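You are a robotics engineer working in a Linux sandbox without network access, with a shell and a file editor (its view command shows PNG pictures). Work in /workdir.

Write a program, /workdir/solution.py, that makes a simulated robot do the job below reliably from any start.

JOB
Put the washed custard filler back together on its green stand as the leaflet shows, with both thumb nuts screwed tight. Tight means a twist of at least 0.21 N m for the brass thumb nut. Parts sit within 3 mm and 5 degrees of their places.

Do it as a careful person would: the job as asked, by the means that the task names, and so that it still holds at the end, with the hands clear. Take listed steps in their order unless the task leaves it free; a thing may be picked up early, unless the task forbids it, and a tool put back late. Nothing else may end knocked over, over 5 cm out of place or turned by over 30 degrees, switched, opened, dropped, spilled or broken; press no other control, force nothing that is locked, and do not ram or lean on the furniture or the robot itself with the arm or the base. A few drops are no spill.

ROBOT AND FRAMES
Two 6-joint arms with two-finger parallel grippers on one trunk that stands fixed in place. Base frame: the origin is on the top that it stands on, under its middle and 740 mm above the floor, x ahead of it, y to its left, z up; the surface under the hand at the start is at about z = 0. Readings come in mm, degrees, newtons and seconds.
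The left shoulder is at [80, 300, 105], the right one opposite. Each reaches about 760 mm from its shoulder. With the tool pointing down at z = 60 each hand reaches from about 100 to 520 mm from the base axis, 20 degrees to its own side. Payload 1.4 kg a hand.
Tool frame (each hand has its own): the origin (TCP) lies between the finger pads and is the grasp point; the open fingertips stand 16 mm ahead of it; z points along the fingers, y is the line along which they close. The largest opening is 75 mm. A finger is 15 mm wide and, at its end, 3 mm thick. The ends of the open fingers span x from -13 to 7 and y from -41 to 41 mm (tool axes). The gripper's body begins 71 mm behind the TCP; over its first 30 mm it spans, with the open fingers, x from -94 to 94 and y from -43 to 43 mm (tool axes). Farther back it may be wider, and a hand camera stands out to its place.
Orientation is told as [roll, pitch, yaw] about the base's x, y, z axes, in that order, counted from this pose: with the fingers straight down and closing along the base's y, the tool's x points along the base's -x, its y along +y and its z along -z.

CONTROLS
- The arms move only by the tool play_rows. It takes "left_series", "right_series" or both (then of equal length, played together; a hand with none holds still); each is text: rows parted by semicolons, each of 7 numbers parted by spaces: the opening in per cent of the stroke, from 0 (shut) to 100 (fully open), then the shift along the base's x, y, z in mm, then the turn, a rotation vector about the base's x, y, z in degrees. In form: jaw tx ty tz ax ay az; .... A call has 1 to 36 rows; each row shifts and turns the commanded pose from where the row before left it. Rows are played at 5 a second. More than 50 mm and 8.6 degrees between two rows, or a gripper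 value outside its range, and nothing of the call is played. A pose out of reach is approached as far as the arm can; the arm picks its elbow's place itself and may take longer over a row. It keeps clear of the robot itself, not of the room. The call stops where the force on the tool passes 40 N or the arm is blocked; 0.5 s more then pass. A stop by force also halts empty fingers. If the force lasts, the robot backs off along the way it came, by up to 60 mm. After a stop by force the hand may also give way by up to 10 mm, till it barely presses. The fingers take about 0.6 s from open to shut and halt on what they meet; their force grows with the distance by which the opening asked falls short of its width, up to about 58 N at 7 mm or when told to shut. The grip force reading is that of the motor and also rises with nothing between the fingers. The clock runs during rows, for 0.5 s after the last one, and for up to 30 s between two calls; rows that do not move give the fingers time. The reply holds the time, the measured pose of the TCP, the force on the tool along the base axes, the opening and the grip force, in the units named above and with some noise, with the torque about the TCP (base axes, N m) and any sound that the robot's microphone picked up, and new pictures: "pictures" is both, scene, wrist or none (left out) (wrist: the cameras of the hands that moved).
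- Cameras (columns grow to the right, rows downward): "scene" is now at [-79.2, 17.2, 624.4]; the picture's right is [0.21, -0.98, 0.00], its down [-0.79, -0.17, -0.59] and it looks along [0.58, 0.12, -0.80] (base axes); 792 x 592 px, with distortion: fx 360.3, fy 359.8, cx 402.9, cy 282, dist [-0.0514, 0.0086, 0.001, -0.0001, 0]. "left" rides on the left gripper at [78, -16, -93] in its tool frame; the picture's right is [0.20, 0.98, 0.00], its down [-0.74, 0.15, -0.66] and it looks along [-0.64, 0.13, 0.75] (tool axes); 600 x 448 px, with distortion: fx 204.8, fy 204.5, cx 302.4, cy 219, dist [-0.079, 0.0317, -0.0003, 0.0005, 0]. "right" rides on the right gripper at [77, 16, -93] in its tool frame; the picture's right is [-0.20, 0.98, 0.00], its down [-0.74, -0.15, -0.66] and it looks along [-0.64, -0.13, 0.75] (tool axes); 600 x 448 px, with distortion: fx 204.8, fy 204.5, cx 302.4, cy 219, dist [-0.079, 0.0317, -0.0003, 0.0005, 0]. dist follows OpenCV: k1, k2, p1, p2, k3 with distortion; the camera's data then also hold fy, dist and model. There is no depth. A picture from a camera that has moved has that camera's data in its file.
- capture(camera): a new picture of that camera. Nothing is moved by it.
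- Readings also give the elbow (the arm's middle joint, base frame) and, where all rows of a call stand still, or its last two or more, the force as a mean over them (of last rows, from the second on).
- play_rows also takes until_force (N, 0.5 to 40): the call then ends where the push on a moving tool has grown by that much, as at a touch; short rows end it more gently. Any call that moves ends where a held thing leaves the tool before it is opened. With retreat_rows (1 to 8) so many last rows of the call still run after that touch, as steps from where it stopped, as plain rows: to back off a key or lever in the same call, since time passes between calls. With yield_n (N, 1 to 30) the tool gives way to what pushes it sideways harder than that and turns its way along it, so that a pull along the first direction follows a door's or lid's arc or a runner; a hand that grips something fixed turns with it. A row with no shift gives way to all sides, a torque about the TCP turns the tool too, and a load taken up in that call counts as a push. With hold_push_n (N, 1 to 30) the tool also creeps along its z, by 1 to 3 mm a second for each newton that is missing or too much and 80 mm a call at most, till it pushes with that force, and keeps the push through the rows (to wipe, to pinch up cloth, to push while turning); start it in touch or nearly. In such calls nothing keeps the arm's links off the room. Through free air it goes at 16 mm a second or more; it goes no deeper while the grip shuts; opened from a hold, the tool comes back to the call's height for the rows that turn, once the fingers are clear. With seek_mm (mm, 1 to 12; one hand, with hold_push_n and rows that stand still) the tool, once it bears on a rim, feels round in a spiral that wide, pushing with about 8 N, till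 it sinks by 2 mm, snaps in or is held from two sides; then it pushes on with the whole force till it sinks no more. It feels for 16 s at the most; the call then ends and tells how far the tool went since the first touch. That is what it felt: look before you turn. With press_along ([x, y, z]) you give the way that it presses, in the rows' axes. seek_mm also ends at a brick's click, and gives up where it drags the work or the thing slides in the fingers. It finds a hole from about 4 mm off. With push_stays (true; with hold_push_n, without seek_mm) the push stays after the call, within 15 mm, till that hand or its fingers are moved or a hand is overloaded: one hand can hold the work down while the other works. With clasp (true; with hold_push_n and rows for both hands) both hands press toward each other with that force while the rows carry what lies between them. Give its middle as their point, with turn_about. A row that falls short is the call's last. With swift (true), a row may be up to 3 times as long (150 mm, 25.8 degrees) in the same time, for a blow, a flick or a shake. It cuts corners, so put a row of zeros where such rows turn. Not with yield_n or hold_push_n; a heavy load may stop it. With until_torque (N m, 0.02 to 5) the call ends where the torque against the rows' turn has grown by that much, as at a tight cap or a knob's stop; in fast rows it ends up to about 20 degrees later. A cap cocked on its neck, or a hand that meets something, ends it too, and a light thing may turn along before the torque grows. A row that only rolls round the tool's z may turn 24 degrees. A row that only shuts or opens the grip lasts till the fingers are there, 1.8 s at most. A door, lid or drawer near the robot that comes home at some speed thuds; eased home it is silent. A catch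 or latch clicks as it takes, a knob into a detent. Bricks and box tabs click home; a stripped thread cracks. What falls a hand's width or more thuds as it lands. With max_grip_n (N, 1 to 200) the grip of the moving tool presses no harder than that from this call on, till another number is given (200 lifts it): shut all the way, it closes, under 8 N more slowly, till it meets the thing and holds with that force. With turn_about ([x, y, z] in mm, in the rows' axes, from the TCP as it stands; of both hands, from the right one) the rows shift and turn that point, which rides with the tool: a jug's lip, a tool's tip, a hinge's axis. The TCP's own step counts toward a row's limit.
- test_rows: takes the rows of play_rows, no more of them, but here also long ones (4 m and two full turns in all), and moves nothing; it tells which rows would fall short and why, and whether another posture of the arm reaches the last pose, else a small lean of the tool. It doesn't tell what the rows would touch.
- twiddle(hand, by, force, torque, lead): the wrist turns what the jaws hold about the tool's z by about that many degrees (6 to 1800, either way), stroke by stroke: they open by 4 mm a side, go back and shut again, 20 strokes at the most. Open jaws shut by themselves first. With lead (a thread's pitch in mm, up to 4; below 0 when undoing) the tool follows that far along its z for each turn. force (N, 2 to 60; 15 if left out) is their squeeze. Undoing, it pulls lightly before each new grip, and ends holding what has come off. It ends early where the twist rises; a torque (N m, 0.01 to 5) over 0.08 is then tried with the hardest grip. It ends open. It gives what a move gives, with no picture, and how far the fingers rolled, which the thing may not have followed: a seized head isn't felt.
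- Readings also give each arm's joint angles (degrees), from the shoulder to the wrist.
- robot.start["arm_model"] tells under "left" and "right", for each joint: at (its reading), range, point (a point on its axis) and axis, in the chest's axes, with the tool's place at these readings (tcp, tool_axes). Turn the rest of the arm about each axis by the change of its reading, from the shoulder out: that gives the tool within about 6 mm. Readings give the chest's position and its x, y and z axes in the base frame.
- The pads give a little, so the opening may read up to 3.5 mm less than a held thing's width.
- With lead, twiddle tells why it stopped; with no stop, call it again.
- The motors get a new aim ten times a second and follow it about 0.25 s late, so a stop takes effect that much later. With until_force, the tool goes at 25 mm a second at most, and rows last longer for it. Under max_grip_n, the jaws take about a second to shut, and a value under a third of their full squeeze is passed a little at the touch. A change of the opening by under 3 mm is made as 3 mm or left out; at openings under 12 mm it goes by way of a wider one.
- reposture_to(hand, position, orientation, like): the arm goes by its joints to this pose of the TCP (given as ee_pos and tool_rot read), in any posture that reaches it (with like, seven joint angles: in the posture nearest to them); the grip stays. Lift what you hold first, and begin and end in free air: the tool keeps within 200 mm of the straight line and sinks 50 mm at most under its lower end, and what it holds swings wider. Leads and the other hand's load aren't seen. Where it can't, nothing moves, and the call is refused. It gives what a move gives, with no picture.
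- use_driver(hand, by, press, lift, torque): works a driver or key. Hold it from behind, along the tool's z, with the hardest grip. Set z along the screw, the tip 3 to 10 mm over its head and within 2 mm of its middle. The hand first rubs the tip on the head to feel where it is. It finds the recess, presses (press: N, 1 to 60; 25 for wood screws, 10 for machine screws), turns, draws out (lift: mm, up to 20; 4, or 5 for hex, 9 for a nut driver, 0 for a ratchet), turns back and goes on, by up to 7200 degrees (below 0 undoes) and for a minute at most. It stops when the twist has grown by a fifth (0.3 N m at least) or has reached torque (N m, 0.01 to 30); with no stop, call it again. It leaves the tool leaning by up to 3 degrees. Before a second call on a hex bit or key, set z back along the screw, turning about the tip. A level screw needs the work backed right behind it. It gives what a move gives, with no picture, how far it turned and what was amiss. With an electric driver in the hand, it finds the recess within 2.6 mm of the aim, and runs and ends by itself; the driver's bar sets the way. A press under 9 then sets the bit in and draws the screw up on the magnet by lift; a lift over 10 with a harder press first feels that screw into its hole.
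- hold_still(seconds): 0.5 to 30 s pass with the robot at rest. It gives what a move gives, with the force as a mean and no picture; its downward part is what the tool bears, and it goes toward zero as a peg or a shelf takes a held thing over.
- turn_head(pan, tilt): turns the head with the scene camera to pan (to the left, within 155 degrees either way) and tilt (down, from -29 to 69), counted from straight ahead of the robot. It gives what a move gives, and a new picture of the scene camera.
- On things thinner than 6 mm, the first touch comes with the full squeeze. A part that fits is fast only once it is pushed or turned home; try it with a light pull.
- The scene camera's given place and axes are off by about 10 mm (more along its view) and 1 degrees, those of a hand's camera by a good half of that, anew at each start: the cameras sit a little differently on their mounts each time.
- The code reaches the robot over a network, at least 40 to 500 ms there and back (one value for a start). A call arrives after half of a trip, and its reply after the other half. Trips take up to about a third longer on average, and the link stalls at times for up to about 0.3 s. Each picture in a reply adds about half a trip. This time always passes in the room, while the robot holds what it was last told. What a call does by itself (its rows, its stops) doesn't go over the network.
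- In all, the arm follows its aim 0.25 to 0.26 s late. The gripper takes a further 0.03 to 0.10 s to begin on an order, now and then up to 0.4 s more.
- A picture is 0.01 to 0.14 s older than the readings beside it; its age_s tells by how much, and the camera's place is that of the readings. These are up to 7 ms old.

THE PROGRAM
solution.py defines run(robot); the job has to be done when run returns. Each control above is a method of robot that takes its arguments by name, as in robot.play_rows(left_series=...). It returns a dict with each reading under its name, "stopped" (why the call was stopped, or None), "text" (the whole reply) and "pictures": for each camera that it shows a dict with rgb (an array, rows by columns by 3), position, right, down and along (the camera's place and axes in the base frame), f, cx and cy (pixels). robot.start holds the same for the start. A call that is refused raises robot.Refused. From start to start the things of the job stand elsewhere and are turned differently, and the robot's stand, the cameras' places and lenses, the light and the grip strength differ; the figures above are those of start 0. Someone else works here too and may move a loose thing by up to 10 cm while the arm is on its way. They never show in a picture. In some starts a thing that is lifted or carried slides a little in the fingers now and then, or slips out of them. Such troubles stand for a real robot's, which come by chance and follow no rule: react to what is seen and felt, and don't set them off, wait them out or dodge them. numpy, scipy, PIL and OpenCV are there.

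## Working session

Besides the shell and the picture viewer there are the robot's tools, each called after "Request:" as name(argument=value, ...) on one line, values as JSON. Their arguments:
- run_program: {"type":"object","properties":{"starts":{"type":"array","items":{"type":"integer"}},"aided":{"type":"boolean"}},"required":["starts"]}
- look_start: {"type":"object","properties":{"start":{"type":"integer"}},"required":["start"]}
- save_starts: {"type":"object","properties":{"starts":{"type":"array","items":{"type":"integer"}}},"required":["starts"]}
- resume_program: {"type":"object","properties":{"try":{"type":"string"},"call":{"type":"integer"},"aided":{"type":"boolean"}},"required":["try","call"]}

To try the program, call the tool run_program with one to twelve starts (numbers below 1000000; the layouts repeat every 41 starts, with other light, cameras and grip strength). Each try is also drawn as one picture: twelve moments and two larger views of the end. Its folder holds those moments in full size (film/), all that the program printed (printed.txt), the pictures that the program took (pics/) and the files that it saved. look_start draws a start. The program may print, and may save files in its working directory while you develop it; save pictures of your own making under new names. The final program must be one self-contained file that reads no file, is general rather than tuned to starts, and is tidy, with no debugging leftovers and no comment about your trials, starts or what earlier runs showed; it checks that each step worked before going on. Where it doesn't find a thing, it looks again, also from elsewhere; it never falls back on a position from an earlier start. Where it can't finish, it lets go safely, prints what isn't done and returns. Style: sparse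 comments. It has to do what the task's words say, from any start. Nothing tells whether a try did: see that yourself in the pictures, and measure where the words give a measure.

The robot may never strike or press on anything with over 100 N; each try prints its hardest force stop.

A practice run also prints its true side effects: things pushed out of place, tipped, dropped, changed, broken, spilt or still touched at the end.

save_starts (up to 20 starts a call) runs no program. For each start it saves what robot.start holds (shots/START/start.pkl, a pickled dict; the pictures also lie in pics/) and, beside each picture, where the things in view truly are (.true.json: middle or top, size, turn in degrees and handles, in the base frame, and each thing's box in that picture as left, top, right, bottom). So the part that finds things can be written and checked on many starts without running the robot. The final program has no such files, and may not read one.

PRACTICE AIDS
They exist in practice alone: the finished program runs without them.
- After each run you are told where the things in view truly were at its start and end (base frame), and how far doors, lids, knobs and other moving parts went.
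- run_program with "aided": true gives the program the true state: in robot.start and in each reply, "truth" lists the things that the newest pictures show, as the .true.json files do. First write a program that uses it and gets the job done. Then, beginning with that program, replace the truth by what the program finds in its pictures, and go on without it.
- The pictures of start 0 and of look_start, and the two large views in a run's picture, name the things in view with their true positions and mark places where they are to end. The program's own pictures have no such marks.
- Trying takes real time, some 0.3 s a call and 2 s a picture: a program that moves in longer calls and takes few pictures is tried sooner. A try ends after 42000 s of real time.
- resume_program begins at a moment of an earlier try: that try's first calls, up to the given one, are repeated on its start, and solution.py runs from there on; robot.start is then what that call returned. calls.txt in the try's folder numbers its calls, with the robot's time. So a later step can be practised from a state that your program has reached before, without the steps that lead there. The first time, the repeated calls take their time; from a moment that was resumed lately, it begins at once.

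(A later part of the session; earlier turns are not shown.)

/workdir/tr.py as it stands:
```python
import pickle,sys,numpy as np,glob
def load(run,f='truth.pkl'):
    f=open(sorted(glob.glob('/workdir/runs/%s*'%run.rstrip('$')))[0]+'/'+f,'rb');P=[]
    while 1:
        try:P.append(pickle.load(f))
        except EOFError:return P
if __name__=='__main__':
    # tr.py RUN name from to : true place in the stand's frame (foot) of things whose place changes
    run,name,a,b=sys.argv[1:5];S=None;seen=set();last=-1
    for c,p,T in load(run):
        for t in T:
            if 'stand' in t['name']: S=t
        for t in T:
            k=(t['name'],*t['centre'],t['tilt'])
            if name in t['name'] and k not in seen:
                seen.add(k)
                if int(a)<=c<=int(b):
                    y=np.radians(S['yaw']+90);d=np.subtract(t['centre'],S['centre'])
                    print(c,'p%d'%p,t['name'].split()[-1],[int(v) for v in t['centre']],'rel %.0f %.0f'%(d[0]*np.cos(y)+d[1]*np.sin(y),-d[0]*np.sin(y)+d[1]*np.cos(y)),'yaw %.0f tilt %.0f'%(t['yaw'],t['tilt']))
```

Request:
run_program(starts=[165,173,174,183,186,187,200,178,184,189], aided=true)

```text
start 165: the program ran to its end; ended at 1612 s after 743 calls; force stops 0; side effects: none; picture: runs/066_start165/film.png
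truly, at the start (base frame, mm): custard filler stand middle [292.0, -48.0, 84.0], turned -91.0 degrees; white nozzle middle [113.0, 49.0, 26.0], turned 99.0 degrees; white nozzle middle [277.0, 525.0, 13.0], turned 39.0 degrees; blue gasket middle [255.0, -360.0, 18.0], turned -90.0 degrees; red valve middle [245.0, 320.0, 42.0], turned -90.0 degrees; red valve middle [245.0, 250.0, 42.0], turned -90.0 degrees; red valve middle [245.0, 180.0, 42.0], turned -90.0 degrees; amber barrel middle [143.0, 225.0, 31.0], turned 39.0 degrees; amber barrel middle [532.0, 378.0, 31.0], turned 48.0 degrees; amber barrel middle [461.0, 158.0, 31.0], turned 75.0 degrees; clamp plate middle [345.0, -360.0, 19.0], turned -90.0 degrees; wooden push bar middle [425.0, -210.0, 9.0], turned 75.0 degrees; black piston middle [450.0, -44.0, 44.0], turned -107.0 degrees; black piston middle [457.0, 36.0, 44.0], turned 154.0 degrees; black piston middle [152.0, -172.0, 44.0], turned 22.0 degrees; brass thumb nut middle [181.0, 39.0, 9.0], turned -82.0 degrees
truly, at the end (base frame, mm): custard filler stand middle [292.0, -48.0, 84.0], turned -91.0 degrees; blue gasket middle [292.0, -48.0, 82.0], turned 89.0 degrees; amber barrel middle [291.0, -124.0, 115.0], turned 100.0 degrees; amber barrel middle [292.0, -48.0, 115.0], turned -29.0 degrees; amber barrel middle [293.0, 29.0, 115.0], turned 43.0 degrees; clamp plate middle [292.0, -47.0, 149.0], turned 89.0 degrees; wooden push bar middle [292.0, -47.0, 197.0], turned 89.0 degrees; black piston middle [293.0, 29.0, 162.0], turned -93.0 degrees; black piston middle [292.0, -48.0, 162.0], turned 150.0 degrees; black piston middle [291.0, -124.0, 163.0], turned 51.0 degrees; brass thumb nut middle [290.0, -170.0, 160.0], turned -155.0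 degrees; brass thumb nut middle [294.0, 74.0, 160.0], turned 131.0 degrees
60 the nozzle is not in the fingers | 743 The filler is together and both nuts are tight. cpu 94 wall 3439 rss 268

start 173: the program ran to its end; ended at 1576 s after 841 calls; force stops 0; side effects: none; picture: runs/066_start173/film.png
truly, at the start (base frame, mm): custard filler stand middle [315.0, -50.0, 84.0], turned -90.0 degrees; white nozzle middle [28.0, 168.0, 26.0], turned -4.0 degrees; white nozzle middle [491.0, -70.0, 26.0], turned 156.0 degrees; blue gasket middle [255.0, -360.0, 18.0], turned -90.0 degrees; red valve middle [245.0, 320.0, 42.0], turned -90.0 degrees; red valve middle [245.0, 250.0, 42.0], turned -90.0 degrees; red valve middle [245.0, 180.0, 42.0], turned -90.0 degrees; amber barrel middle [461.0, 209.0, 31.0], turned 61.0 degrees; amber barrel middle [210.0, 129.0, 31.0], turned 1.0 degrees; amber barrel middle [109.0, -87.0, 31.0], turned 80.0 degrees; clamp plate middle [345.0, -360.0, 19.0], turned -90.0 degrees; wooden push bar middle [412.0, -247.0, 19.0], turned 95.0 degrees; black piston middle [447.0, 285.0, 44.0], turned -93.0 degrees; black piston middle [208.0, -134.0, 44.0], turned 154.0 degrees; black piston middle [180.0, 25.0, 44.0], turned -73.0 degrees; brass thumb nut middle [115.0, 82.0, 9.0], turned -109.0 degrees
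truly, at the end (base frame, mm): custard filler stand middle [315.0, -50.0, 84.0], turned -90.0 degrees; blue gasket middle [315.0, -50.0, 82.0], turned 90.0 degrees; amber barrel middle [316.0, 27.0, 115.0], turned 16.0 degrees; amber barrel middle [314.0, -51.0, 115.0], turned -29.0 degrees; amber barrel middle [314.0, -126.0, 115.0], turned 50.0 degrees; clamp plate middle [315.0, -50.0, 149.0], turned 90.0 degrees; wooden push bar middle [315.0, -50.0, 197.0], turned 90.0 degrees; black piston middle [314.0, -50.0, 162.0], turned -154.0 degrees; black piston middle [315.0, 27.0, 162.0], turned -176.0 degrees; black piston middle [314.0, -126.0, 162.0], turned -105.0 degrees; brass thumb nut middle [315.0, -172.0, 160.0], turned 176.0 degrees; brass thumb nut middle [315.0, 72.0, 160.0], turned -81.0 degrees
841 The filler is together and both nuts are tight. cpu 140 wall 3373 rss 269

start 174: the program ran to its end; ended at 2410 s after 6255 calls; force stops 0; side effects: none; picture: runs/066_start174/film.png
truly, at the start (base frame, mm): custard filler stand middle [360.0, 226.0, 84.0], turned -91.0 degrees; white nozzle middle [520.0, 541.0, 26.0], turned 104.0 degrees; white nozzle middle [466.0, 356.0, 26.0], turned 73.0 degrees; white nozzle middle [229.0, 377.0, 26.0], turned 22.0 degrees; blue gasket middle [190.0, 15.0, 2.0], turned -70.0 degrees; red valve middle [295.0, 570.0, 42.0], turned -90.0 degrees; red valve middle [295.0, 500.0, 42.0], turned -90.0 degrees; red valve middle [295.0, 430.0, 42.0], turned -90.0 degrees; amber barrel middle [555.0, 657.0, 31.0], turned -22.0 degrees; amber barrel middle [350.0, 680.0, 31.0], turned 99.0 degrees; amber barrel middle [434.0, 465.0, 31.0], turned 61.0 degrees; clamp plate middle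 [395.0, -110.0, 19.0], turned -90.0 degrees; wooden push bar middle [109.0, 97.0, 9.0], turned -76.0 degrees; black piston middle [232.0, 274.0, 44.0], turned 79.0 degrees; black piston middle [583.0, -73.0, 44.0], turned -167.0 degrees; black piston middle [494.0, 49.0, 44.0], turned -54.0 degrees
truly, at the end (base frame, mm): custard filler stand middle [360.0, 226.0, 84.0], turned -91.0 degrees; blue gasket middle [360.0, 226.0, 82.0], turned -91.0 degrees; amber barrel middle [358.0, 149.0, 115.0], turned -87.0 degrees; amber barrel middle [359.0, 226.0, 115.0], turned -7.0 degrees; amber barrel middle [360.0, 302.0, 115.0], turned -15.0 degrees; clamp plate middle [360.0, 226.0, 149.0], turned -92.0 degrees; wooden push bar middle [359.0, 225.0, 197.0], turned -91.0 degrees; black piston middle [359.0, 226.0, 163.0], turned 32.0 degrees; black piston middle [358.0, 148.0, 162.0], turned -139.0 degrees; black piston middle [361.0, 302.0, 162.0], turned -55.0 degrees; brass thumb nut middle [363.0, 348.0, 160.0], turned 5.0 degrees; brass thumb nut middle [357.0, 104.0, 160.0], turned 165.0 degrees
282 the nut cannot be taken as planned | 3012 the nut cannot be taken as planned | 4453 the left hand has met something | 6255 The filler is together and both nuts are tight. cpu 348 wall 5009 rss 272

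start 183: the program ran to its end; ended at 1643 s after 644 calls; force stops 0; side effects: none; picture: runs/066_start183/film.png
truly, at the start (base frame, mm): custard filler stand middle [298.0, -38.0, 84.0], turned 93.0 degrees; white nozzle middle [464.0, 424.0, 26.0], turned -157.0 degrees; white nozzle middle [166.0, -20.0, 26.0], turned -78.0 degrees; white nozzle middle [595.0, 287.0, 26.0], turned -98.0 degrees; blue gasket middle [255.0, -360.0, 18.0], turned -90.0 degrees; red valve middle [245.0, 320.0, 42.0], turned -90.0 degrees; red valve middle [245.0, 250.0, 42.0], turned -90.0 degrees; red valve middle [245.0, 180.0, 42.0], turned -90.0 degrees; amber barrel middle [238.0, 405.0, 31.0], turned 138.0 degrees; amber barrel middle [376.0, 396.0, 31.0], turned 140.0 degrees; amber barrel middle [489.0, 252.0, 31.0], turned 117.0 degrees; clamp plate middle [345.0, -360.0, 19.0], turned -90.0 degrees; wooden push bar middle [468.0, -285.0, 14.0], turned -82.0 degrees; black piston middle [405.0, 28.0, 44.0], turned -23.0 degrees; black piston middle [142.0, -107.0, 44.0], turned 174.0 degrees; black piston middle [433.0, 148.0, 44.0], turned -4.0 degrees
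truly, at the end (base frame, mm): custard filler stand middle [298.0, -38.0, 84.0], turned 93.0 degrees; blue gasket middle [298.0, -39.0, 82.0], turned 93.0 degrees; amber barrel middle [293.0, 38.0, 115.0], turned 81.0 degrees; amber barrel middle [303.0, -115.0, 115.0], turned 67.0 degrees; amber barrel middle [298.0, -38.0, 115.0], turned 60.0 degrees; clamp plate middle [298.0, -39.0, 149.0], turned 93.0 degrees; wooden push bar middle [298.0, -38.0, 197.0], turned 94.0 degrees; black piston middle [303.0, -115.0, 162.0], turned -78.0 degrees; black piston middle [298.0, -38.0, 162.0], turned 178.0 degrees; black piston middle [293.0, 38.0, 163.0], turned -31.0 degrees; brass thumb nut middle [305.0, -160.0, 160.0], turned 45.0 degrees; brass thumb nut middle [291.0, 83.0, 160.0], turned -89.0 degrees
582 the bar cannot be taken as planned | 644 The filler is together and both nuts are tight. cpu 152 wall 3386 rss 278

start 186: the program ran to its end; ended at 1970 s after 612 calls; force stops 0; side effects: none; picture: runs/066_start186/film.png
truly, at the start (base frame, mm): custard filler stand middle [375.0, 202.0, 84.0], turned -88.0 degrees; white nozzle middle [175.0, 315.0, 26.0], turned 73.0 degrees; white nozzle middle [190.0, 519.0, 26.0], turned -27.0 degrees; white nozzle middle [541.0, 568.0, 26.0], turned 64.0 degrees; blue gasket middle [305.0, -110.0, 18.0], turned -90.0 degrees; red valve middle [295.0, 570.0, 42.0], turned -90.0 degrees; red valve middle [295.0, 500.0, 42.0], turned -90.0 degrees; red valve middle [295.0, 430.0, 42.0], turned -90.0 degrees; amber barrel middle [516.0, 384.0, 31.0], turned -22.0 degrees; amber barrel middle [139.0, 405.0, 31.0], turned 166.0 degrees; amber barrel middle [357.0, 684.0, 31.0], turned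 -48.0 degrees; clamp plate middle [395.0, -110.0, 19.0], turned -90.0 degrees; wooden push bar middle [518.0, -149.0, 16.0], turned -118.0 degrees; black piston middle [482.0, 469.0, 44.0], turned -150.0 degrees; black piston middle [490.0, 233.0, 44.0], turned 168.0 degrees; black piston middle [276.0, 298.0, 44.0], turned 3.0 degrees
truly, at the end (base frame, mm): custard filler stand middle [375.0, 202.0, 84.0], turned -88.0 degrees; blue gasket middle [375.0, 202.0, 82.0], turned -88.0 degrees; amber barrel middle [374.0, 202.0, 115.0], turned -50.0 degrees; amber barrel middle [371.0, 278.0, 115.0], turned 63.0 degrees; amber barrel middle [377.0, 127.0, 115.0], turned 166.0 degrees; clamp plate middle [375.0, 202.0, 149.0], turned -88.0 degrees; wooden push bar middle [374.0, 201.0, 197.0], turned 92.0 degrees; black piston middle [371.0, 277.0, 162.0], turned -164.0 degrees; black piston middle [377.0, 126.0, 162.0], turned -145.0 degrees; black piston middle [374.0, 202.0, 162.0], turned 64.0 degrees; brass thumb nut middle [370.0, 324.0, 160.0], turned -161.0 degrees; brass thumb nut middle [379.0, 80.0, 160.0], turned 30.0 degrees
47 the left hand has nowhere to look from | 225 the barrel is not where it was | 565 the left arm was stopped: it fell short | 570 the bar cannot be taken as planned | 612 The filler is together and both nuts are tight. cpu 250 wall 3433 rss 275

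start 187: the program ran to its end; ended at 1567 s after 648 calls; force stops 0; side effects: none; picture: runs/066_start187/film.png
truly, at the start (base frame, mm): custard filler stand middle [372.0, -113.0, 84.0], turned -90.0 degrees; white nozzle middle [193.0, 43.0, 26.0], turned -152.0 degrees; white nozzle middle [441.0, 198.0, 26.0], turned 18.0 degrees; white nozzle middle [81.0, 2.0, 26.0], turned -125.0 degrees; blue gasket middle [305.0, -410.0, 18.0], turned -90.0 degrees; red valve middle [295.0, 270.0, 42.0], turned -90.0 degrees; red valve middle [295.0, 200.0, 42.0], turned -90.0 degrees; red valve middle [295.0, 130.0, 42.0], turned -90.0 degrees; amber barrel middle [288.0, 362.0, 31.0], turned 28.0 degrees; amber barrel middle [256.0, -89.0, 31.0], turned -6.0 degrees; amber barrel middle [522.0, -183.0, 31.0], turned -95.0 degrees; clamp plate middle [395.0, -410.0, 19.0], turned -90.0 degrees; wooden push bar middle [525.0, -415.0, 16.0], turned -106.0 degrees; black piston middle [402.0, 129.0, 44.0], turned 153.0 degrees; black piston middle [498.0, -38.0, 44.0], turned 30.0 degrees; black piston middle [484.0, 39.0, 44.0], turned -100.0 degrees
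truly, at the end (base frame, mm): custard filler stand middle [372.0, -113.0, 84.0], turned -90.0 degrees; blue gasket middle [372.0, -113.0, 82.0], turned 90.0 degrees; amber barrel middle [372.0, -37.0, 115.0], turned -47.0 degrees; amber barrel middle [371.0, -190.0, 115.0], turned -6.0 degrees; amber barrel middle [372.0, -113.0, 115.0], turned -79.0 degrees; clamp plate middle [372.0, -114.0, 149.0], turned 90.0 degrees; wooden push bar middle [372.0, -113.0, 197.0], turned -90.0 degrees; black piston middle [371.0, -190.0, 163.0], turned 123.0 degrees; black piston middle [371.0, -113.0, 162.0], turned -15.0 degrees; black piston middle [371.0, -37.0, 163.0], turned -116.0 degrees; brass thumb nut middle [372.0, 9.0, 160.0], turned 179.0 degrees; brass thumb nut middle [372.0, -235.0, 160.0], turned -104.0 degrees
591 the bar cannot be taken as planned | 602 the bar is not in the fingers | 648 The filler is together and both nuts are tight. cpu 101 wall 3178 rss 273

start 200: the simulator could not run this start; take another

start 178: the program ran to its end; ended at 1773 s after 677 calls; force stops 0; side effects: none; picture: runs/066_start178/film.png
truly, at the start (base frame, mm): custard filler stand middle [358.0, 87.0, 84.0], turned -91.0 degrees; white nozzle middle [124.0, 136.0, 26.0], turned 155.0 degrees; white nozzle middle [533.0, 522.0, 26.0], turned 40.0 degrees; blue gasket middle [305.0, -210.0, 18.0], turned -90.0 degrees; red valve middle [295.0, 470.0, 42.0], turned -90.0 degrees; red valve middle [295.0, 400.0, 42.0], turned -90.0 degrees; red valve middle [295.0, 330.0, 42.0], turned -90.0 degrees; amber barrel middle [598.0, 505.0, 31.0], turned 19.0 degrees; amber barrel middle [476.0, 319.0, 31.0], turned -30.0 degrees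; amber barrel middle [403.0, 312.0, 31.0], turned 16.0 degrees; clamp plate middle [395.0, -210.0, 19.0], turned -90.0 degrees; wooden push bar middle [475.0, -210.0, 25.0], turned -90.0 degrees; black piston middle [170.0, 293.0, 44.0], turned -110.0 degrees; black piston middle [236.0, 179.0, 44.0], turned 174.0 degrees; black piston middle [578.0, -223.0, 44.0], turned -42.0 degrees; brass thumb nut middle [195.0, -28.0, 9.0], turned -7.0 degrees
truly, at the end (base frame, mm): custard filler stand middle [358.0, 87.0, 84.0], turned -91.0 degrees; blue gasket middle [359.0, 87.0, 82.0], turned -91.0 degrees; amber barrel middle [357.0, 11.0, 115.0], turned -42.0 degrees; amber barrel middle [358.0, 86.0, 115.0], turned -62.0 degrees; amber barrel middle [359.0, 164.0, 115.0], turned -30.0 degrees; clamp plate middle [359.0, 87.0, 149.0], turned -91.0 degrees; wooden push bar middle [358.0, 87.0, 197.0], turned -91.0 degrees; black piston middle [357.0, 87.0, 162.0], turned 172.0 degrees; black piston middle [358.0, 164.0, 162.0], turned 159.0 degrees; black piston middle [357.0, 11.0, 162.0], turned -38.0 degrees; brass thumb nut middle [360.0, 209.0, 160.0], turned 12.0 degrees; brass thumb nut middle [357.0, -35.0, 160.0], turned 78.0 degrees
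48 the nozzle is not where it was | 147 the nozzle is not in the fingers | 213 the nozzle is not in the fingers | 677 The filler is together and both nuts are tight. cpu 168 wall 3465 rss 275

start 184: the program ran to its end; ended at 1916 s after 866 calls; force stops 0; side effects: none; picture: runs/066_start184/film.png
truly, at the start (base frame, mm): custard filler stand middle [361.0, 24.0, 84.0], turned -89.0 degrees; white nozzle middle [253.0, 20.0, 26.0], turned -20.0 degrees; white nozzle middle [355.0, 422.0, 26.0], turned 145.0 degrees; white nozzle middle [482.0, -1.0, 26.0], turned -3.0 degrees; blue gasket middle [305.0, -310.0, 18.0], turned -90.0 degrees; red valve middle [295.0, 370.0, 42.0], turned -90.0 degrees; red valve middle [295.0, 300.0, 42.0], turned -90.0 degrees; red valve middle [295.0, 230.0, 42.0], turned -90.0 degrees; amber barrel middle [452.0, 343.0, 31.0], turned -45.0 degrees; amber barrel middle [471.0, -97.0, 31.0], turned -101.0 degrees; amber barrel middle [492.0, 99.0, 31.0], turned -101.0 degrees; clamp plate middle [395.0, -310.0, 19.0], turned -90.0 degrees; wooden push bar middle [566.0, -301.0, 9.0], turned 13.0 degrees; black piston middle [205.0, 238.0, 44.0], turned -91.0 degrees; black piston middle [160.0, 57.0, 44.0], turned -160.0 degrees; black piston middle [543.0, -106.0, 44.0], turned 29.0 degrees
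truly, at the end (base frame, mm): custard filler stand middle [361.0, 24.0, 84.0], turned -89.0 degrees; blue gasket middle [362.0, 24.0, 82.0], turned 91.0 degrees; amber barrel middle [358.0, 100.0, 115.0], turned -89.0 degrees; amber barrel middle [363.0, -52.0, 115.0], turned -179.0 degrees; amber barrel middle [360.0, 24.0, 115.0], turned -101.0 degrees; clamp plate middle [361.0, 25.0, 149.0], turned 91.0 degrees; wooden push bar middle [361.0, 24.0, 197.0], turned 91.0 degrees; black piston middle [359.0, 100.0, 162.0], turned -149.0 degrees; black piston middle [363.0, -51.0, 162.0], turned 171.0 degrees; black piston middle [360.0, 23.0, 162.0], turned 39.0 degrees; brass thumb nut middle [358.0, 146.0, 160.0], turned 179.0 degrees; brass thumb nut middle [364.0, -98.0, 160.0], turned 75.0 degrees
73 the nozzle is not where it was | 202 the barrel is not in the fingers | 279 the nut is not in the fingers | 379 the nut cannot be taken as planned | 866 The filler is together and both nuts are tight. cpu 127 wall 3543 rss 277

start 189: the program ran to its end; ended at 1406 s after 556 calls; force stops 0; side effects: none; picture: runs/066_start189/film.png
truly, at the start (base frame, mm): custard filler stand middle [357.0, 221.0, 84.0], turned -88.0 degrees; white nozzle middle [505.0, 367.0, 26.0], turned 16.0 degrees; white nozzle middle [345.0, 660.0, 26.0], turned 9.0 degrees; white nozzle middle [140.0, 536.0, 26.0], turned -102.0 degrees; blue gasket middle [305.0, -110.0, 18.0], turned -90.0 degrees; red valve middle [295.0, 570.0, 42.0], turned -90.0 degrees; red valve middle [295.0, 500.0, 42.0], turned -90.0 degrees; red valve middle [295.0, 430.0, 42.0], turned -90.0 degrees; amber barrel middle [88.0, 461.0, 31.0], turned 169.0 degrees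; amber barrel middle [467.0, 448.0, 31.0], turned -39.0 degrees; amber barrel middle [224.0, 327.0, 31.0], turned 86.0 degrees; clamp plate middle [395.0, -110.0, 19.0], turned -90.0 degrees; wooden push bar middle [483.0, -61.0, 25.0], turned -110.0 degrees; black piston middle [517.0, 213.0, 44.0], turned -104.0 degrees; black piston middle [224.0, 52.0, 44.0], turned 103.0 degrees; black piston middle [494.0, 107.0, 44.0], turned 166.0 degrees
truly, at the end (base frame, mm): custard filler stand middle [357.0, 221.0, 84.0], turned -88.0 degrees; blue gasket middle [357.0, 222.0, 82.0], turned -88.0 degrees; amber barrel middle [356.0, 222.0, 115.0], turned 36.0 degrees; amber barrel middle [354.0, 298.0, 115.0], turned -96.0 degrees; amber barrel middle [359.0, 146.0, 115.0], turned -47.0 degrees; clamp plate middle [357.0, 221.0, 149.0], turned -89.0 degrees; wooden push bar middle [356.0, 221.0, 197.0], turned -89.0 degrees; black piston middle [358.0, 146.0, 162.0], turned -87.0 degrees; black piston middle [356.0, 221.0, 162.0], turned 150.0 degrees; black piston middle [354.0, 298.0, 162.0], turned -133.0 degrees; brass thumb nut middle [353.0, 343.0, 160.0], turned -122.0 degrees; brass thumb nut middle [360.0, 99.0, 160.0], turned 60.0 degrees
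556 The filler is together and both nuts are tight. cpu 78 wall 2815 rss 278
```

```bash
cd /workdir && ls runs/066_start200 2>/dev/null | head; cat log.sh; awk '{print $3}' runs/066_start174/calls.txt | sort | uniq -c | sort -rn | head; head -5 runs/066_start174/calls.txt | cut -c1-150; grep -n "" runs/066_start174/log.txt | awk -F: '{print}' | sed -n '1,400p' | grep -n -i -E "nut|shove|trouble|met" | cut -c1-200 | head -60
```

```text
#!/bin/bash
# log.sh RUNPREFIX [grep pattern]
for d in /workdir/runs/$1*; do echo "== $(basename $d)"; cat $d/log.txt | sed 's/  */ /g; s/\[ /[/g; s/ \]/]/g; s/array//g; s/np.float64//g; s/np\.//g; s/\.0,/,/g' | tr -d "'" | grep -E "${2:-.}" | cut -c1-${3:-200}; done
   6255 s
1 6.2 s play_rows
2 11.1 s play_rows
3 12.3 s turn_head
4 31.4 s play_rows
5 34.9 s play_rows
1:1:[3 12s p1] scan head ['gasket', 'plate', 'rack', 'bar', 'valve', 'piston', 'barrel', 'nut', 'nozzle'] -> ['barrel'] 14.4s
2:2:[17 98s p12] scan head ['gasket', 'plate', 'rack', 'bar', 'valve', 'piston', 'barrel', 'nut', 'nozzle'] -> ['barrel'] 15.1s
25:25:[28 186s p21] parts [('gasket', 191, 17, 0, 1.6), ('plate', 397, -108, 16, 1.5), ('rack', 324, 503, 0, 1.3), ('bar', 109, 98, 1, 1.8), ('valve', 294, 432, 24, 2.2), ('valve', 294, 503, 24, 2.1),
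90:90:[264 741s p81] pick ('nut', 'left', [160.0, 442.0, -0.0], '17')
91:91:[267 752s p82] enter ('nut', array([0.1, 0. , 0. ]))
93:93:[270 756s p83]    q nut True [0.83 0.65 1.  ]
94:94:[270 756s p83] on_seat ('nut', 122.0, -0.5)
95:95:[282 767s p84] >> the nut cannot be taken as planned
96:96:[1775 770s p84] shove (False, 'nut', [46.0, 172.0, 7.0])
103:103:[2880 1211s p91] shove (True, 'nut', [43.0, 168.0, 8.0])
104:104:[2882 1215s p92] examine ('nut', [46.0, 170.0, 8.0], 0, 1.3)
105:105:[3012 1228s p93] >> the nut cannot be taken as planned
107:107:[4453 1441s p95] >> the left hand has met something
109:109:[5929 1656s p97] pick ('nut', 'left', [45.0, 171.0, 1.0], '-8C')
111:111:[5938 1674s p99] relay ('nut', True, [200.0, 50.0, 8.0], 0)
112:112:[5939 1678s p100] examine ('nut', [201.0, 51.0, 8.0], 0, 1.3)
113:113:[5947 1699s p103] pick ('nut', 'left', [201.0, 49.0, -1.0], '24')
114:114:[5950 1710s p104] enter ('nut', array([ 0.2, -0.1,  0. ]))
116:116:[5953 1714s p105]    q nut True [0.83 0.67 1.  ]
117:117:[5953 1714s p105] on_seat ('nut', -122.0, -0.6)
119:119:[6008 1871s p107]    q nut True [0.73 0.77 0.92]
120:120:[6008 1871s p107] on_seat ('nut', -122.0, 0.2)
122:122:[6070 2053s p109]    q nut True [0.77 0.65 0.96]
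123:123:[6070 2053s p109] on_seat ('nut', 122.0, -0.2)
125:125:[6135 2132s p112]    q nut True [0.75 0.53 0.93]
126:126:[6135 2132s p112] on_seat ('nut', -122.0, -0.1)
128:128:[6145 2153s p115]    q nut True [0.74 0.58 0.96]
129:129:[6145 2153s p115] on_seat ('nut', 122.0, -0.1)
131:131:[6155 2170s p117]    q nut True [0.79 0.65 0.96]
132:132:[6155 2170s p117] on_seat ('nut', -122.0, -0.1)
133:133:[6155 2170s p117] checkpoint nut
157:157:[6255 2410s p138] >> The filler is together and both nuts are tight.
```

```bash
cd /workdir && cat src/p4_rig.py
```

```text
# ---------------------------------------------------------------- calibration

class Calibration:
    """Kalman filter over each arm's joint offsets, their drift, backlash, camera mount and base, over the
    scene camera's mount, and over the stand's pose."""

    SCENE, STAND = slice(60, 66), slice(66, 72)
    DRIFT = np.array([.04, .12, .12, .12, .06, .06])

    def __init__(self):
        arm = [1.2, 1.2, 1.2, 3, 3, 3, *self.DRIFT, .06, .03, .03, .03, .04, .04,
               5, 3.5, 5.5, .5, .5, .5, 8, 8, 5, .8, .8, .1]
        self.P = spread(*arm, *arm, 10, 10, 15, 1.2, 1.2, 1.2, 40, 40, .1, .03, .03, 8)
        self.x = np.zeros(72)
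        for side in SIDES.values():
            self.x[self.block(side, 2)] = .2, .06, .06, .06, .1, .1
        self.origin = pose()

    @staticmethod
    def block(side, k):
        start = 15 * (1 - side) + 6 * k
        return slice(start, start + 6)

    def error(self, side, pull, x=None):
        fixed, drift, backlash = ((self.x if x is None else x)[self.block(side, k)] for k in range(3))
        return fixed + drift - backlash * pull

    def mount(self, side, x=None):
        return nudge(MOUNTS[side], (self.x if x is None else x)[self.block(side, 3)])

    def base(self, side, x=None):
        foot = pose([60, 300 * side, 0])
        return nudge(foot, (self.x if x is None else x)[self.block(side, 4)]) @ inverse(foot)

    def stand(self, x=None):
        return nudge(self.origin, (self.x if x is None else x)[self.STAND])

    def moved(self, side, degrees):
        keep, block = np.exp(-degrees / 60), self.block(side, 1)
        self.x[block] *= keep
        self.P[block] *= keep
        self.P[:, block] *= keep
        self.P[block, block] += spread(*self.DRIFT) * (1 - keep ** 2)

    def loosen(self, shift, spin):
        self.P[self.STAND, self.STAND] += spread(shift, shift, 0, 0, 0, spin)

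    def linearise(self, model, x):
        M = model(x)
        return M, np.transpose([offset(model(x + .01 * e), M) / .01 for e in np.eye(len(x))])

    def measure(self, view, shape, eye, thing, least=.45):
        """Fits the shape, whose pose is thing(x), in a view from eye(x), and learns from it."""
        view.pose = eye(self.x)

        def model(x):
            return view.pose @ inverse(eye(x)) @ thing(x)

        expected, H = self.linearise(model, self.x)
        floor = spread(.1, .1, .1, .04, .04, .04)
        cov = H @ self.P @ H.T + floor
        wide = np.trace(cov[:3, :3]) > 3 ** 2
        for effort in (1, 3) if wide else (0, 1):
            M = search([view], shape, expected, cov * (1.5 if wide else 9), 900 * effort, 6) if effort else expected
            M, known = fit([view], shape, M, expected, 9 * cov, (4, 3, 2, 2) if effort else (3, 2, 2))
            edge, _, share = quality([view], shape, M)
            miss = offset(M, expected)
            if edge > least and share > .12 and miss @ np.linalg.solve(9 * cov, miss) < 12:
                break
        else:
            return False
        noise = np.linalg.inv(known + np.linalg.inv(9 * cov)) + floor
        x = self.x
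        for _ in range(3 if wide else 1):
            predicted, H = self.linearise(model, x) if x is not self.x else (expected, H)
            gain = self.P @ H.T @ np.linalg.inv(H @ self.P @ H.T + noise)
            x = self.x + gain @ (offset(M, predicted) + H @ (x - self.x))
        self.x, self.P = x, self.P - gain @ H @ self.P
        self.P = (self.P + self.P.T) / 2
        view.pose = eye(self.x)
        return True


# ---------------------------------------------------------------- arms

WEIGHTS = {'plate': 1.5, 'gasket': .5, 'bar': .6}


class Trouble(Exception):
    pass


def row(opening, step):
    return ' '.join(f'{v:.2f}' for v in (opening / .75, *step))


class Arm:
    """Moves in joint space and feeds forward the sag and friction of each joint."""

    SLACK = np.array([.35, 1.05, 1.25, .9, .65, .85])
    STIFFNESS = np.array([1.4, 1.4, 1.4, .17, .17, .087])
    # Degrees without load, and per N m of the arm's own weight.
    SAG = np.array([[0, .06, 0, .13, 0, 0], [0, .04, 0, .59, .38, 0]])
    FRICTION = np.array([[.35, .42, .27, .58, .73, .74], [0, .09, .09, 0, .49, 0]])
    CENTRES = (0, 0, 130), (120, 0, 55), (0, 0, -30), (-44, 0, -110)

    def __init__(self, robot, name, calibration):
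        self.robot, self.name, self.side, self.calibration = robot, name, SIDES[name], calibration
        self.jaw, self.held, self.grip, self.taken = 75., None, None, None
        self.trim, self.ways = np.zeros((3, 6)), np.zeros(6, int)
        self.verdicts, self.snags = {}, 0
        self.read(robot.start)
        self.anchor()

    def anchor(self, asked=None, short=None):
        """After a stop the robot aims at where the tool is; after a row that fell short by so many
        millimetres and degrees, at a pose that much nearer to it than the one asked."""
        self.sent = forward(self.side, self.q)
        if short:
            d = offset(self.sent, asked).reshape(2, 3)
            self.sent = nudge(asked, (d.T * np.minimum(1, np.float64(short) / (length(d) + 1e-6))).T.ravel())
        self.aim, self.unsure = joints(self.side, self.sent, True), 1.5

    def read(self, reply):
        self.reply = reply
        R = Rotation.from_euler('xyz', reply[self.name + '_tool_rot'], degrees=True).as_matrix()
        self.q = joints(self.side, pose(reply[self.name + '_ee_pos'], R @ FLIP), True)
        self.opening = reply[self.name + '_opening']
        self.force = np.array(reply[self.name + '_ft_force'])
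        self.moment = np.array(reply[self.name + '_moment'])

    def pull(self):
        return (self.aim - self.q) / self.SLACK

    def angles(self):
        return self.q + self.calibration.error(self.side, self.pull())

    def tool(self):
        return self.reach(self.angles())

    def reach(self, q):
        return self.calibration.base(self.side) @ forward(self.side, q)

    def solve(self, M):
        return joints(self.side, inverse(self.calibration.base(self.side)) @ M)

    def limits(self):
        shift = self.calibration.error(self.side, 0)
        return Q_MIN + shift, Q_MAX + shift

    def room(self, q):
        low, high = self.limits()
        return np.nan_to_num(np.minimum(q - low, high - q).min(-1), nan=-90)

    def stretched(self, M):
        """Whether the arm is so straight at these tool poses that its errors are not the usual ones."""
        q = self.solve(M)
        return ~(abs(joints(self.side, M) - q).max(-1) < 8) | (q[..., 2] < 30)

    def within(self, q):
        low, high = self.limits()
        return q.clip(low + 2, high - 2)

    def outward(self, X):
        d = (X - [60, 300 * self.side, 0]) * [1, 1, 0]
        return d / length(d)[..., None]

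    def leaned(self, tools, angles, pivot, rolled):
        """Tool poses leaned outward about a point of the tool; if rolled, only along the line of the grip."""
        R = tools[:, :3, :3]
        point = tools[:, :3, 3] + R @ pivot
        way = self.outward(point)
        if rolled:
            way = R[:, :, 1] * np.sign((R[:, :, 1] * way).sum(1))[:, None]
        tools = tools.copy()
        tools[:, :3, :3] = turn(np.cross(way, UP) * np.reshape(angles, (-1, 1))) @ R
        tools[:, :3, 3] = point - tools[:, :3, :3] @ pivot
        return tools

    def eased(self, M, most, pivot=PAD, rolled=False):
        """M, leaned as little as it takes to be in reach."""
        angles = np.arange(0, most + .1, .5)
        tools = self.leaned(np.tile(M, (len(angles), 1, 1)), angles, pivot, rolled)
        return tools[self.room(self.solve(tools)).clip(None, 2).argmax()]

    def span(self):
        return self.opening if self.held else self.jaw

    def hand(self, M, opening):
        return [(fingers(round(opening)), M), (PALM, M), (camera(self.side), M)]

    def bodies(self, q=None, opening=None):
        *frames, M = self.calibration.base(self.side) @ links(self.side, self.angles() if q is None else q)
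        return self.hand(M, self.opening if opening is None else opening) + list(zip(LINKS, frames))

    def play(self, aims=(), still=0, jaw=None, picture=False, **options):
        """Sends joint aims as rows, whose shifts count in tenths of a millimetre; tells whether they all ran.
        A new opening of the jaws is reached first."""
        start, ran, stride = self.q, True, 2 if options.get('swift') else 1
        rows, self.jaw = ([], self.jaw) if jaw is None else ([self.aim] * 2, jaw)
        aims = np.clip([self.aim, *aims], Q_MIN, Q_MAX)
        if not np.isfinite(aims).all():
            raise Trouble('a move is out of reach')
        for before, aim in zip(aims, aims[1:]):
            d = offset(forward(self.side, aim), forward(self.side, before)) / stride
            rows.extend(np.linspace(before, aim, int(max(length(d[:3]) / 44, length(d[3:]) / 7.8)) + 2)[1:])
        rows += [aims[-1]] * still
        while rows and ran:
            series, asked = [], [self.sent]
            for aim in rows[:36]:
                d = offset(forward(self.side, aim), asked[-1])
                d = np.r_[d[:3].round(1), d[3:].round(2)]
                series.append(row(self.jaw, d))
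                asked.append(nudge(asked[-1], d))
            rows = rows[36:]
            self.read(self.robot.play_rows(**{self.name + '_series': ';'.join(series)}, **options,
                                           pictures='wrist' if picture and not rows else 'none'))
            self.aim, self.sent = aim, asked[-1]
            notes = [str(note) for key, note in self.reply.items() if 'out of reach' in key]
            short = re.search(r'row (\d+):.*? by ([\d.]+) mm and ([\d.]+)', ' '.join(notes))
            ran = not self.reply['stopped'] and not notes
            if short and not self.reply['stopped']:
                self.anchor(asked[int(short[1])], short.groups()[1:])
            elif not ran:
                self.anchor()
        self.calibration.moved(self.side, abs(self.q - start).max())
        return ran

    def allowed(self, path, opening, first=0):
        """Whether the robot's guard would let the joints follow a path, from that step of it on."""
        stops = [self.sent, *(forward(self.side, aim) for aim in self.aims(path).clip(Q_MIN, Q_MAX))]
        series = ';'.join(row(opening, offset(b, a)) for a, b in zip(stops, stops[1:]))
        short = re.search(r'fall short: row ([\d, ]+)', self.robot.test_rows(**{self.name + '_series': series})['text'])
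        return not short or int(short[1].split(',')[-1]) <= first

    def lag(self, q):
        """Sag and friction of each joint in a posture."""
        heights = [sum(map(apply, links(self.side, q + .01 * e), self.CENTRES))[2] for e in np.eye(7, 6)]
        torque = .981 * np.degrees(np.subtract(heights[:6], heights[6]))
        return self.SAG[0] + self.SAG[1] * torque, self.FRICTION[0] + self.FRICTION[1] * abs(torque)

    def aims(self, path, push=0.):
        """Aims that make the joints follow a path of true angles."""
        path = np.asarray(path)
        steps = np.diff(np.vstack([self.angles(), path]), axis=0)
        ways = np.sign(steps).astype(int) * (abs(steps) > .012)
        for k in range(1, len(ways)):
            ways[k] = np.where(ways[k], ways[k], ways[k - 1])
        sag, friction = np.swapaxes([self.lag(q) for q in path], 0, 1)
        lead = sag + friction * ways + self.trim[ways, range(6)]
        lead += [self.bend(*step) for step in zip(path, np.broadcast_to(push, len(path)))]
        self.ways = ways[-1]
        return path - self.calibration.error(self.side, lead / self.SLACK) + lead

    def bend(self, q, push=0.):
        """How far the aims must lead to carry the load and push down with so many newtons."""
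        point, lift = PAD, -push
        if self.held:
            point, lift = apply(self.grip, self.held.shape.centre), lift + WEIGHTS.get(self.held.kind, 0)
        if not lift:
            return np.zeros(6)
        heights = [apply(forward(self.side, q + .01 * e), point)[2] for e in np.eye(7, 6)]
        return np.degrees(np.subtract(heights[:6], heights[6])) * lift / 10 / self.STIFFNESS

    def follow(self, path, still=1, **options):
        """Follows a path through free air; tells whether the arm got to its end. What it misses by
        corrects the pose that the robot is believed to aim at."""
        if not self.play(self.aims(path), still, **options):
            return False
        miss = offset(forward(self.side, self.angles()), forward(self.side, np.clip(path[-1], *self.limits())))
        if length(miss[:3]) > 16 + 6 * self.unsure:
            self.unsure += 1.5
            return False
        gain = self.unsure / (self.unsure + .8)
        sent = nudge(self.sent, gain * miss)
        if self.room(path[-1]) > 1.5 and np.isfinite(joints(self.side, sent)).all():
            self.sent, self.aim, self.unsure = sent, joints(self.side, sent), (1 - gain) * self.unsure + .003
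        return True

    def straight(self, A, B, step):
        d = offset(B, A)
        n = int(max(length(d[:3]), 3 * length(d[3:])) / step) + 1
        path = self.solve(np.array([nudge(A, d * k) for k in np.linspace(0, 1, n + 1)[1:]]))
        if self.room(path).min() < min(self.room(self.angles()), -3):
            raise Trouble('a straight move is out of reach')
        return path

    def swing(self, stops):
        """A path through joint-space stops that starts and ends gently."""
        stops = np.array(stops)
        cost = [max(*abs(b - a) / 6, length(offset(forward(self.side, b), forward(self.side, a))[:3]) / 32, 1e-3)
                for a, b in zip(stops, stops[1:])]
        along = np.r_[0, np.cumsum(cost)]
        t = np.linspace(0, 1, int(1.3 * along[-1]) + 4)[1:]
        t = (.35 * t + .65 * t * t * (3 - 2 * t)) * along[-1]
        return np.transpose([np.interp(t, along, column) for column in stops.T])

    def run_up(self, M):
        """Joint angles from which every joint comes onto M the way that it goes on downwards."""
        goal = self.solve(M)
        down = self.solve(shifted(M, -5 * UP)) - goal
        down /= max(1, abs(down).max() / 2.5)
        return goal - np.where(abs(down) > .05, np.sign(down), 1) * np.maximum(abs(down), .7), goal

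    def approach(self, M):
        start, goal = self.run_up(M)
        if not self.room(goal) > -3:
            raise Trouble('a place is out of reach')
        back = np.linspace(self.angles(), start, int(abs(start - self.angles()).max() / 1.5) + 3)[1:]
        return [*back, *np.linspace(start, goal, 6)]

    def settle(self, M, tolerance, tries=3, picture=False):
        """Brings the pads to M, coming from above, and trims the aims till they land near enough."""
        for _ in range(tries):
            path = self.approach(M)
            if not self.follow(path, picture=picture):
                raise Trouble(f'the {self.name} hand has met something')
            self.trim[self.ways, range(6)] += .5 / (self.unsure + .8) * (path[-1] - self.angles()).clip(-1, 1)
            miss = apply(self.tool(), PAD) - apply(M, PAD)
            if length(miss[:2]) < tolerance and abs(miss[2]) < 1 + tolerance:
                break
        self.suspect(M, 3)

    def suspect(self, M, usual):
        """Landing unusually far from M hints that the guard has changed the robot's aim without a word."""
        self.unsure += max(length(offset(self.tool(), M)[:3]) - usual, 0) / 4

    def set_jaw(self, opening, force=200):
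        for _ in range(2):
            if self.play(still=1 if opening else 3, jaw=opening, max_grip_n=force):
                break

    def picture(self):
        if self.name not in self.reply.get('pictures', {}):
            self.play(still=1, picture=True)
        return self.reply['pictures'][self.name]

    def eye(self):
        """The camera's present pose as a function of the calibration."""
        q, pull, known = self.q, self.pull(), self.calibration
        side = self.side
        return lambda x: known.base(side, x) @ forward(side, q + known.error(side, pull, x)) @ known.mount(side, x)

    def relax(self):
        """Takes back the part of the aim that presses on something."""
        sag, friction = self.lag(self.q)
        rest = self.q + sag + self.bend(self.q)
        rest += np.clip(self.aim - rest, -friction / 2, friction / 2)
        self.play(np.linspace(self.aim, rest, int(abs(rest - self.aim).max()) + 2)[1:])

    def shift(self, M, step=1.5, still=1, **options):
        """Moves straight to M where something may be touched on the way."""
        return self.play(self.aims(self.straight(self.tool(), M, step)), still, **options)
```

```bash
cd /workdir && sed -n '95,114p' runs/066_start174/log.txt | cut -c1-260; awk '{print $4}' runs/066_start174/calls.txt | sort | uniq -c; awk '$1>275 && $1<5945 && $4!="test_rows"' runs/066_start174/calls.txt | tr '\n' ';' | cut -c1-2500; for s in 165 173 183 186 187 178 184 189; do grep -c test_rows runs/066_start$s/calls.txt; done; cat pl.py | head -30
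```

```text
[282 767s p84] >> the nut cannot be taken as planned
[1775 770s p84] shove (False, 'nut', [46.0, 172.0, 7.0])
[1779 989s p85] gauge True [0.56 0.62 0.54] jump [ 1.32  2.02  0.81  0.63 -0.06 -0.56] stand [359.82 228.13] -0.78
[1789 1008s p86] pick ('bar', 'right', [110.0, 98.0, -1.0], '-1/-1')
[1797 1027s p88] put_down None
[1797 1027s p88] relay ('bar', True, [309.0, -107.0, 25.0], 0)
[2874 1200s p91] gauge True [0.82 0.25 0.34] jump [-0.62 -1.61 -2.67 -0.34  0.29  0.15] stand [359.71 227.34] -1.12
[2879 1210s p91] !! play_rows None {'left hand out of reach, approached as far as the arm can': "row 1 (row 1: the arm would meet the robot's body; short by 14.0 mm and 2.0 degrees)"}
[2880 1211s p91] shove (True, 'nut', [43.0, 168.0, 8.0])
[2882 1215s p92] examine ('nut', [46.0, 170.0, 8.0], 0, 1.3)
[3012 1228s p93] >> the nut cannot be taken as planned
[4453 1441s p95] !! play_rows None {'left hand out of reach, approached as far as the arm can': "row 1 (row 1: the arm would meet the robot's body; short by 5.0 mm and 1.0 degrees)"}
[4453 1441s p95] >> the left hand has met something
[4456 1444s p95] back_off True
[5929 1656s p97] pick ('nut', 'left', [45.0, 171.0, 1.0], '-8C')
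[5938 1674s p99] put_down None
[5938 1674s p99] relay ('nut', True, [200.0, 50.0, 8.0], 0)
[5939 1678s p100] examine ('nut', [201.0, 51.0, 8.0], 0, 1.3)
[5947 1699s p103] pick ('nut', 'left', [201.0, 49.0, -1.0], '24')
[5950 1710s p104] enter ('nut', array([ 0.2, -0.1,  0. ]))
    608 play_rows
   5642 test_rows
      5 turn_head
283 769.7 s play_rows;1778 984.4 s play_rows;1779 989.4 s play_rows;1782 992.4 s play_rows;1783 995.0 s play_rows;1784 996.8 s play_rows;1785 999.2 s play_rows;1786 1001.6 s play_rows;1787 1004.0 s play_rows;1788 1006.2 s play_rows;1789 1008.5 s play_rows;1790 1012.1 s play_rows;1791 1014.7 s play_rows;1792 1018.8 s play_rows;1793 1020.4 s play_rows;1794 1023.2 s play_rows;1795 1024.0 s play_rows;1796 1025.2 s play_rows;1797 1027.4 s play_rows;2868 1186.6 s play_rows;2869 1192.4 s play_rows;2872 1195.0 s play_rows;2873 1197.6 s play_rows;2874 1200.0 s play_rows;2875 1201.5 s play_rows;2876 1203.9 s play_rows;2877 1206.3 s play_rows;2878 1208.7 s play_rows;2879 1209.5 s play_rows;2880 1211.4 s play_rows;2882 1215.0 s play_rows;2950 1227.6 s play_rows;3013 1237.2 s play_rows;3014 1239.2 s play_rows;3922 1369.5 s play_rows;4452 1440.5 s play_rows;4453 1441.3 s play_rows;4454 1442.2 s play_rows;4456 1443.5 s play_rows;5424 1578.2 s play_rows;5924 1645.7 s play_rows;5925 1648.3 s play_rows;5926 1649.9 s play_rows;5927 1652.3 s play_rows;5928 1654.3 s play_rows;5929 1656.5 s play_rows;5931 1660.7 s play_rows;5932 1663.1 s play_rows;5933 1666.1 s play_rows;5934 1667.3 s play_rows;5935 1670.4 s play_rows;5936 1671.2 s play_rows;5937 1672.5 s play_rows;5938 1674.4 s play_rows;5939 1678.4 s play_rows;5940 1682.2 s play_rows;5941 1684.8 s play_rows;5942 1687.3 s play_rows;5943 1689.9 s play_rows;5944 1691.8 s play_rows;
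142
271
59
11
66
78
178
6
from tr import load
import numpy as np,sys
np.set_printoptions(precision=1,suppress=True,linewidth=200)
for p in load(sys.argv[1],'plays.pkl'):
    if int(sys.argv[2])<=p['call']<=int(sys.argv[3]): print(p['call'],p['side'],p['held'],p['q'].round().astype(int),(p['aim']-p['q']),p['force'].round().astype(int),p['foot'][:3,3],p['ok'])
```

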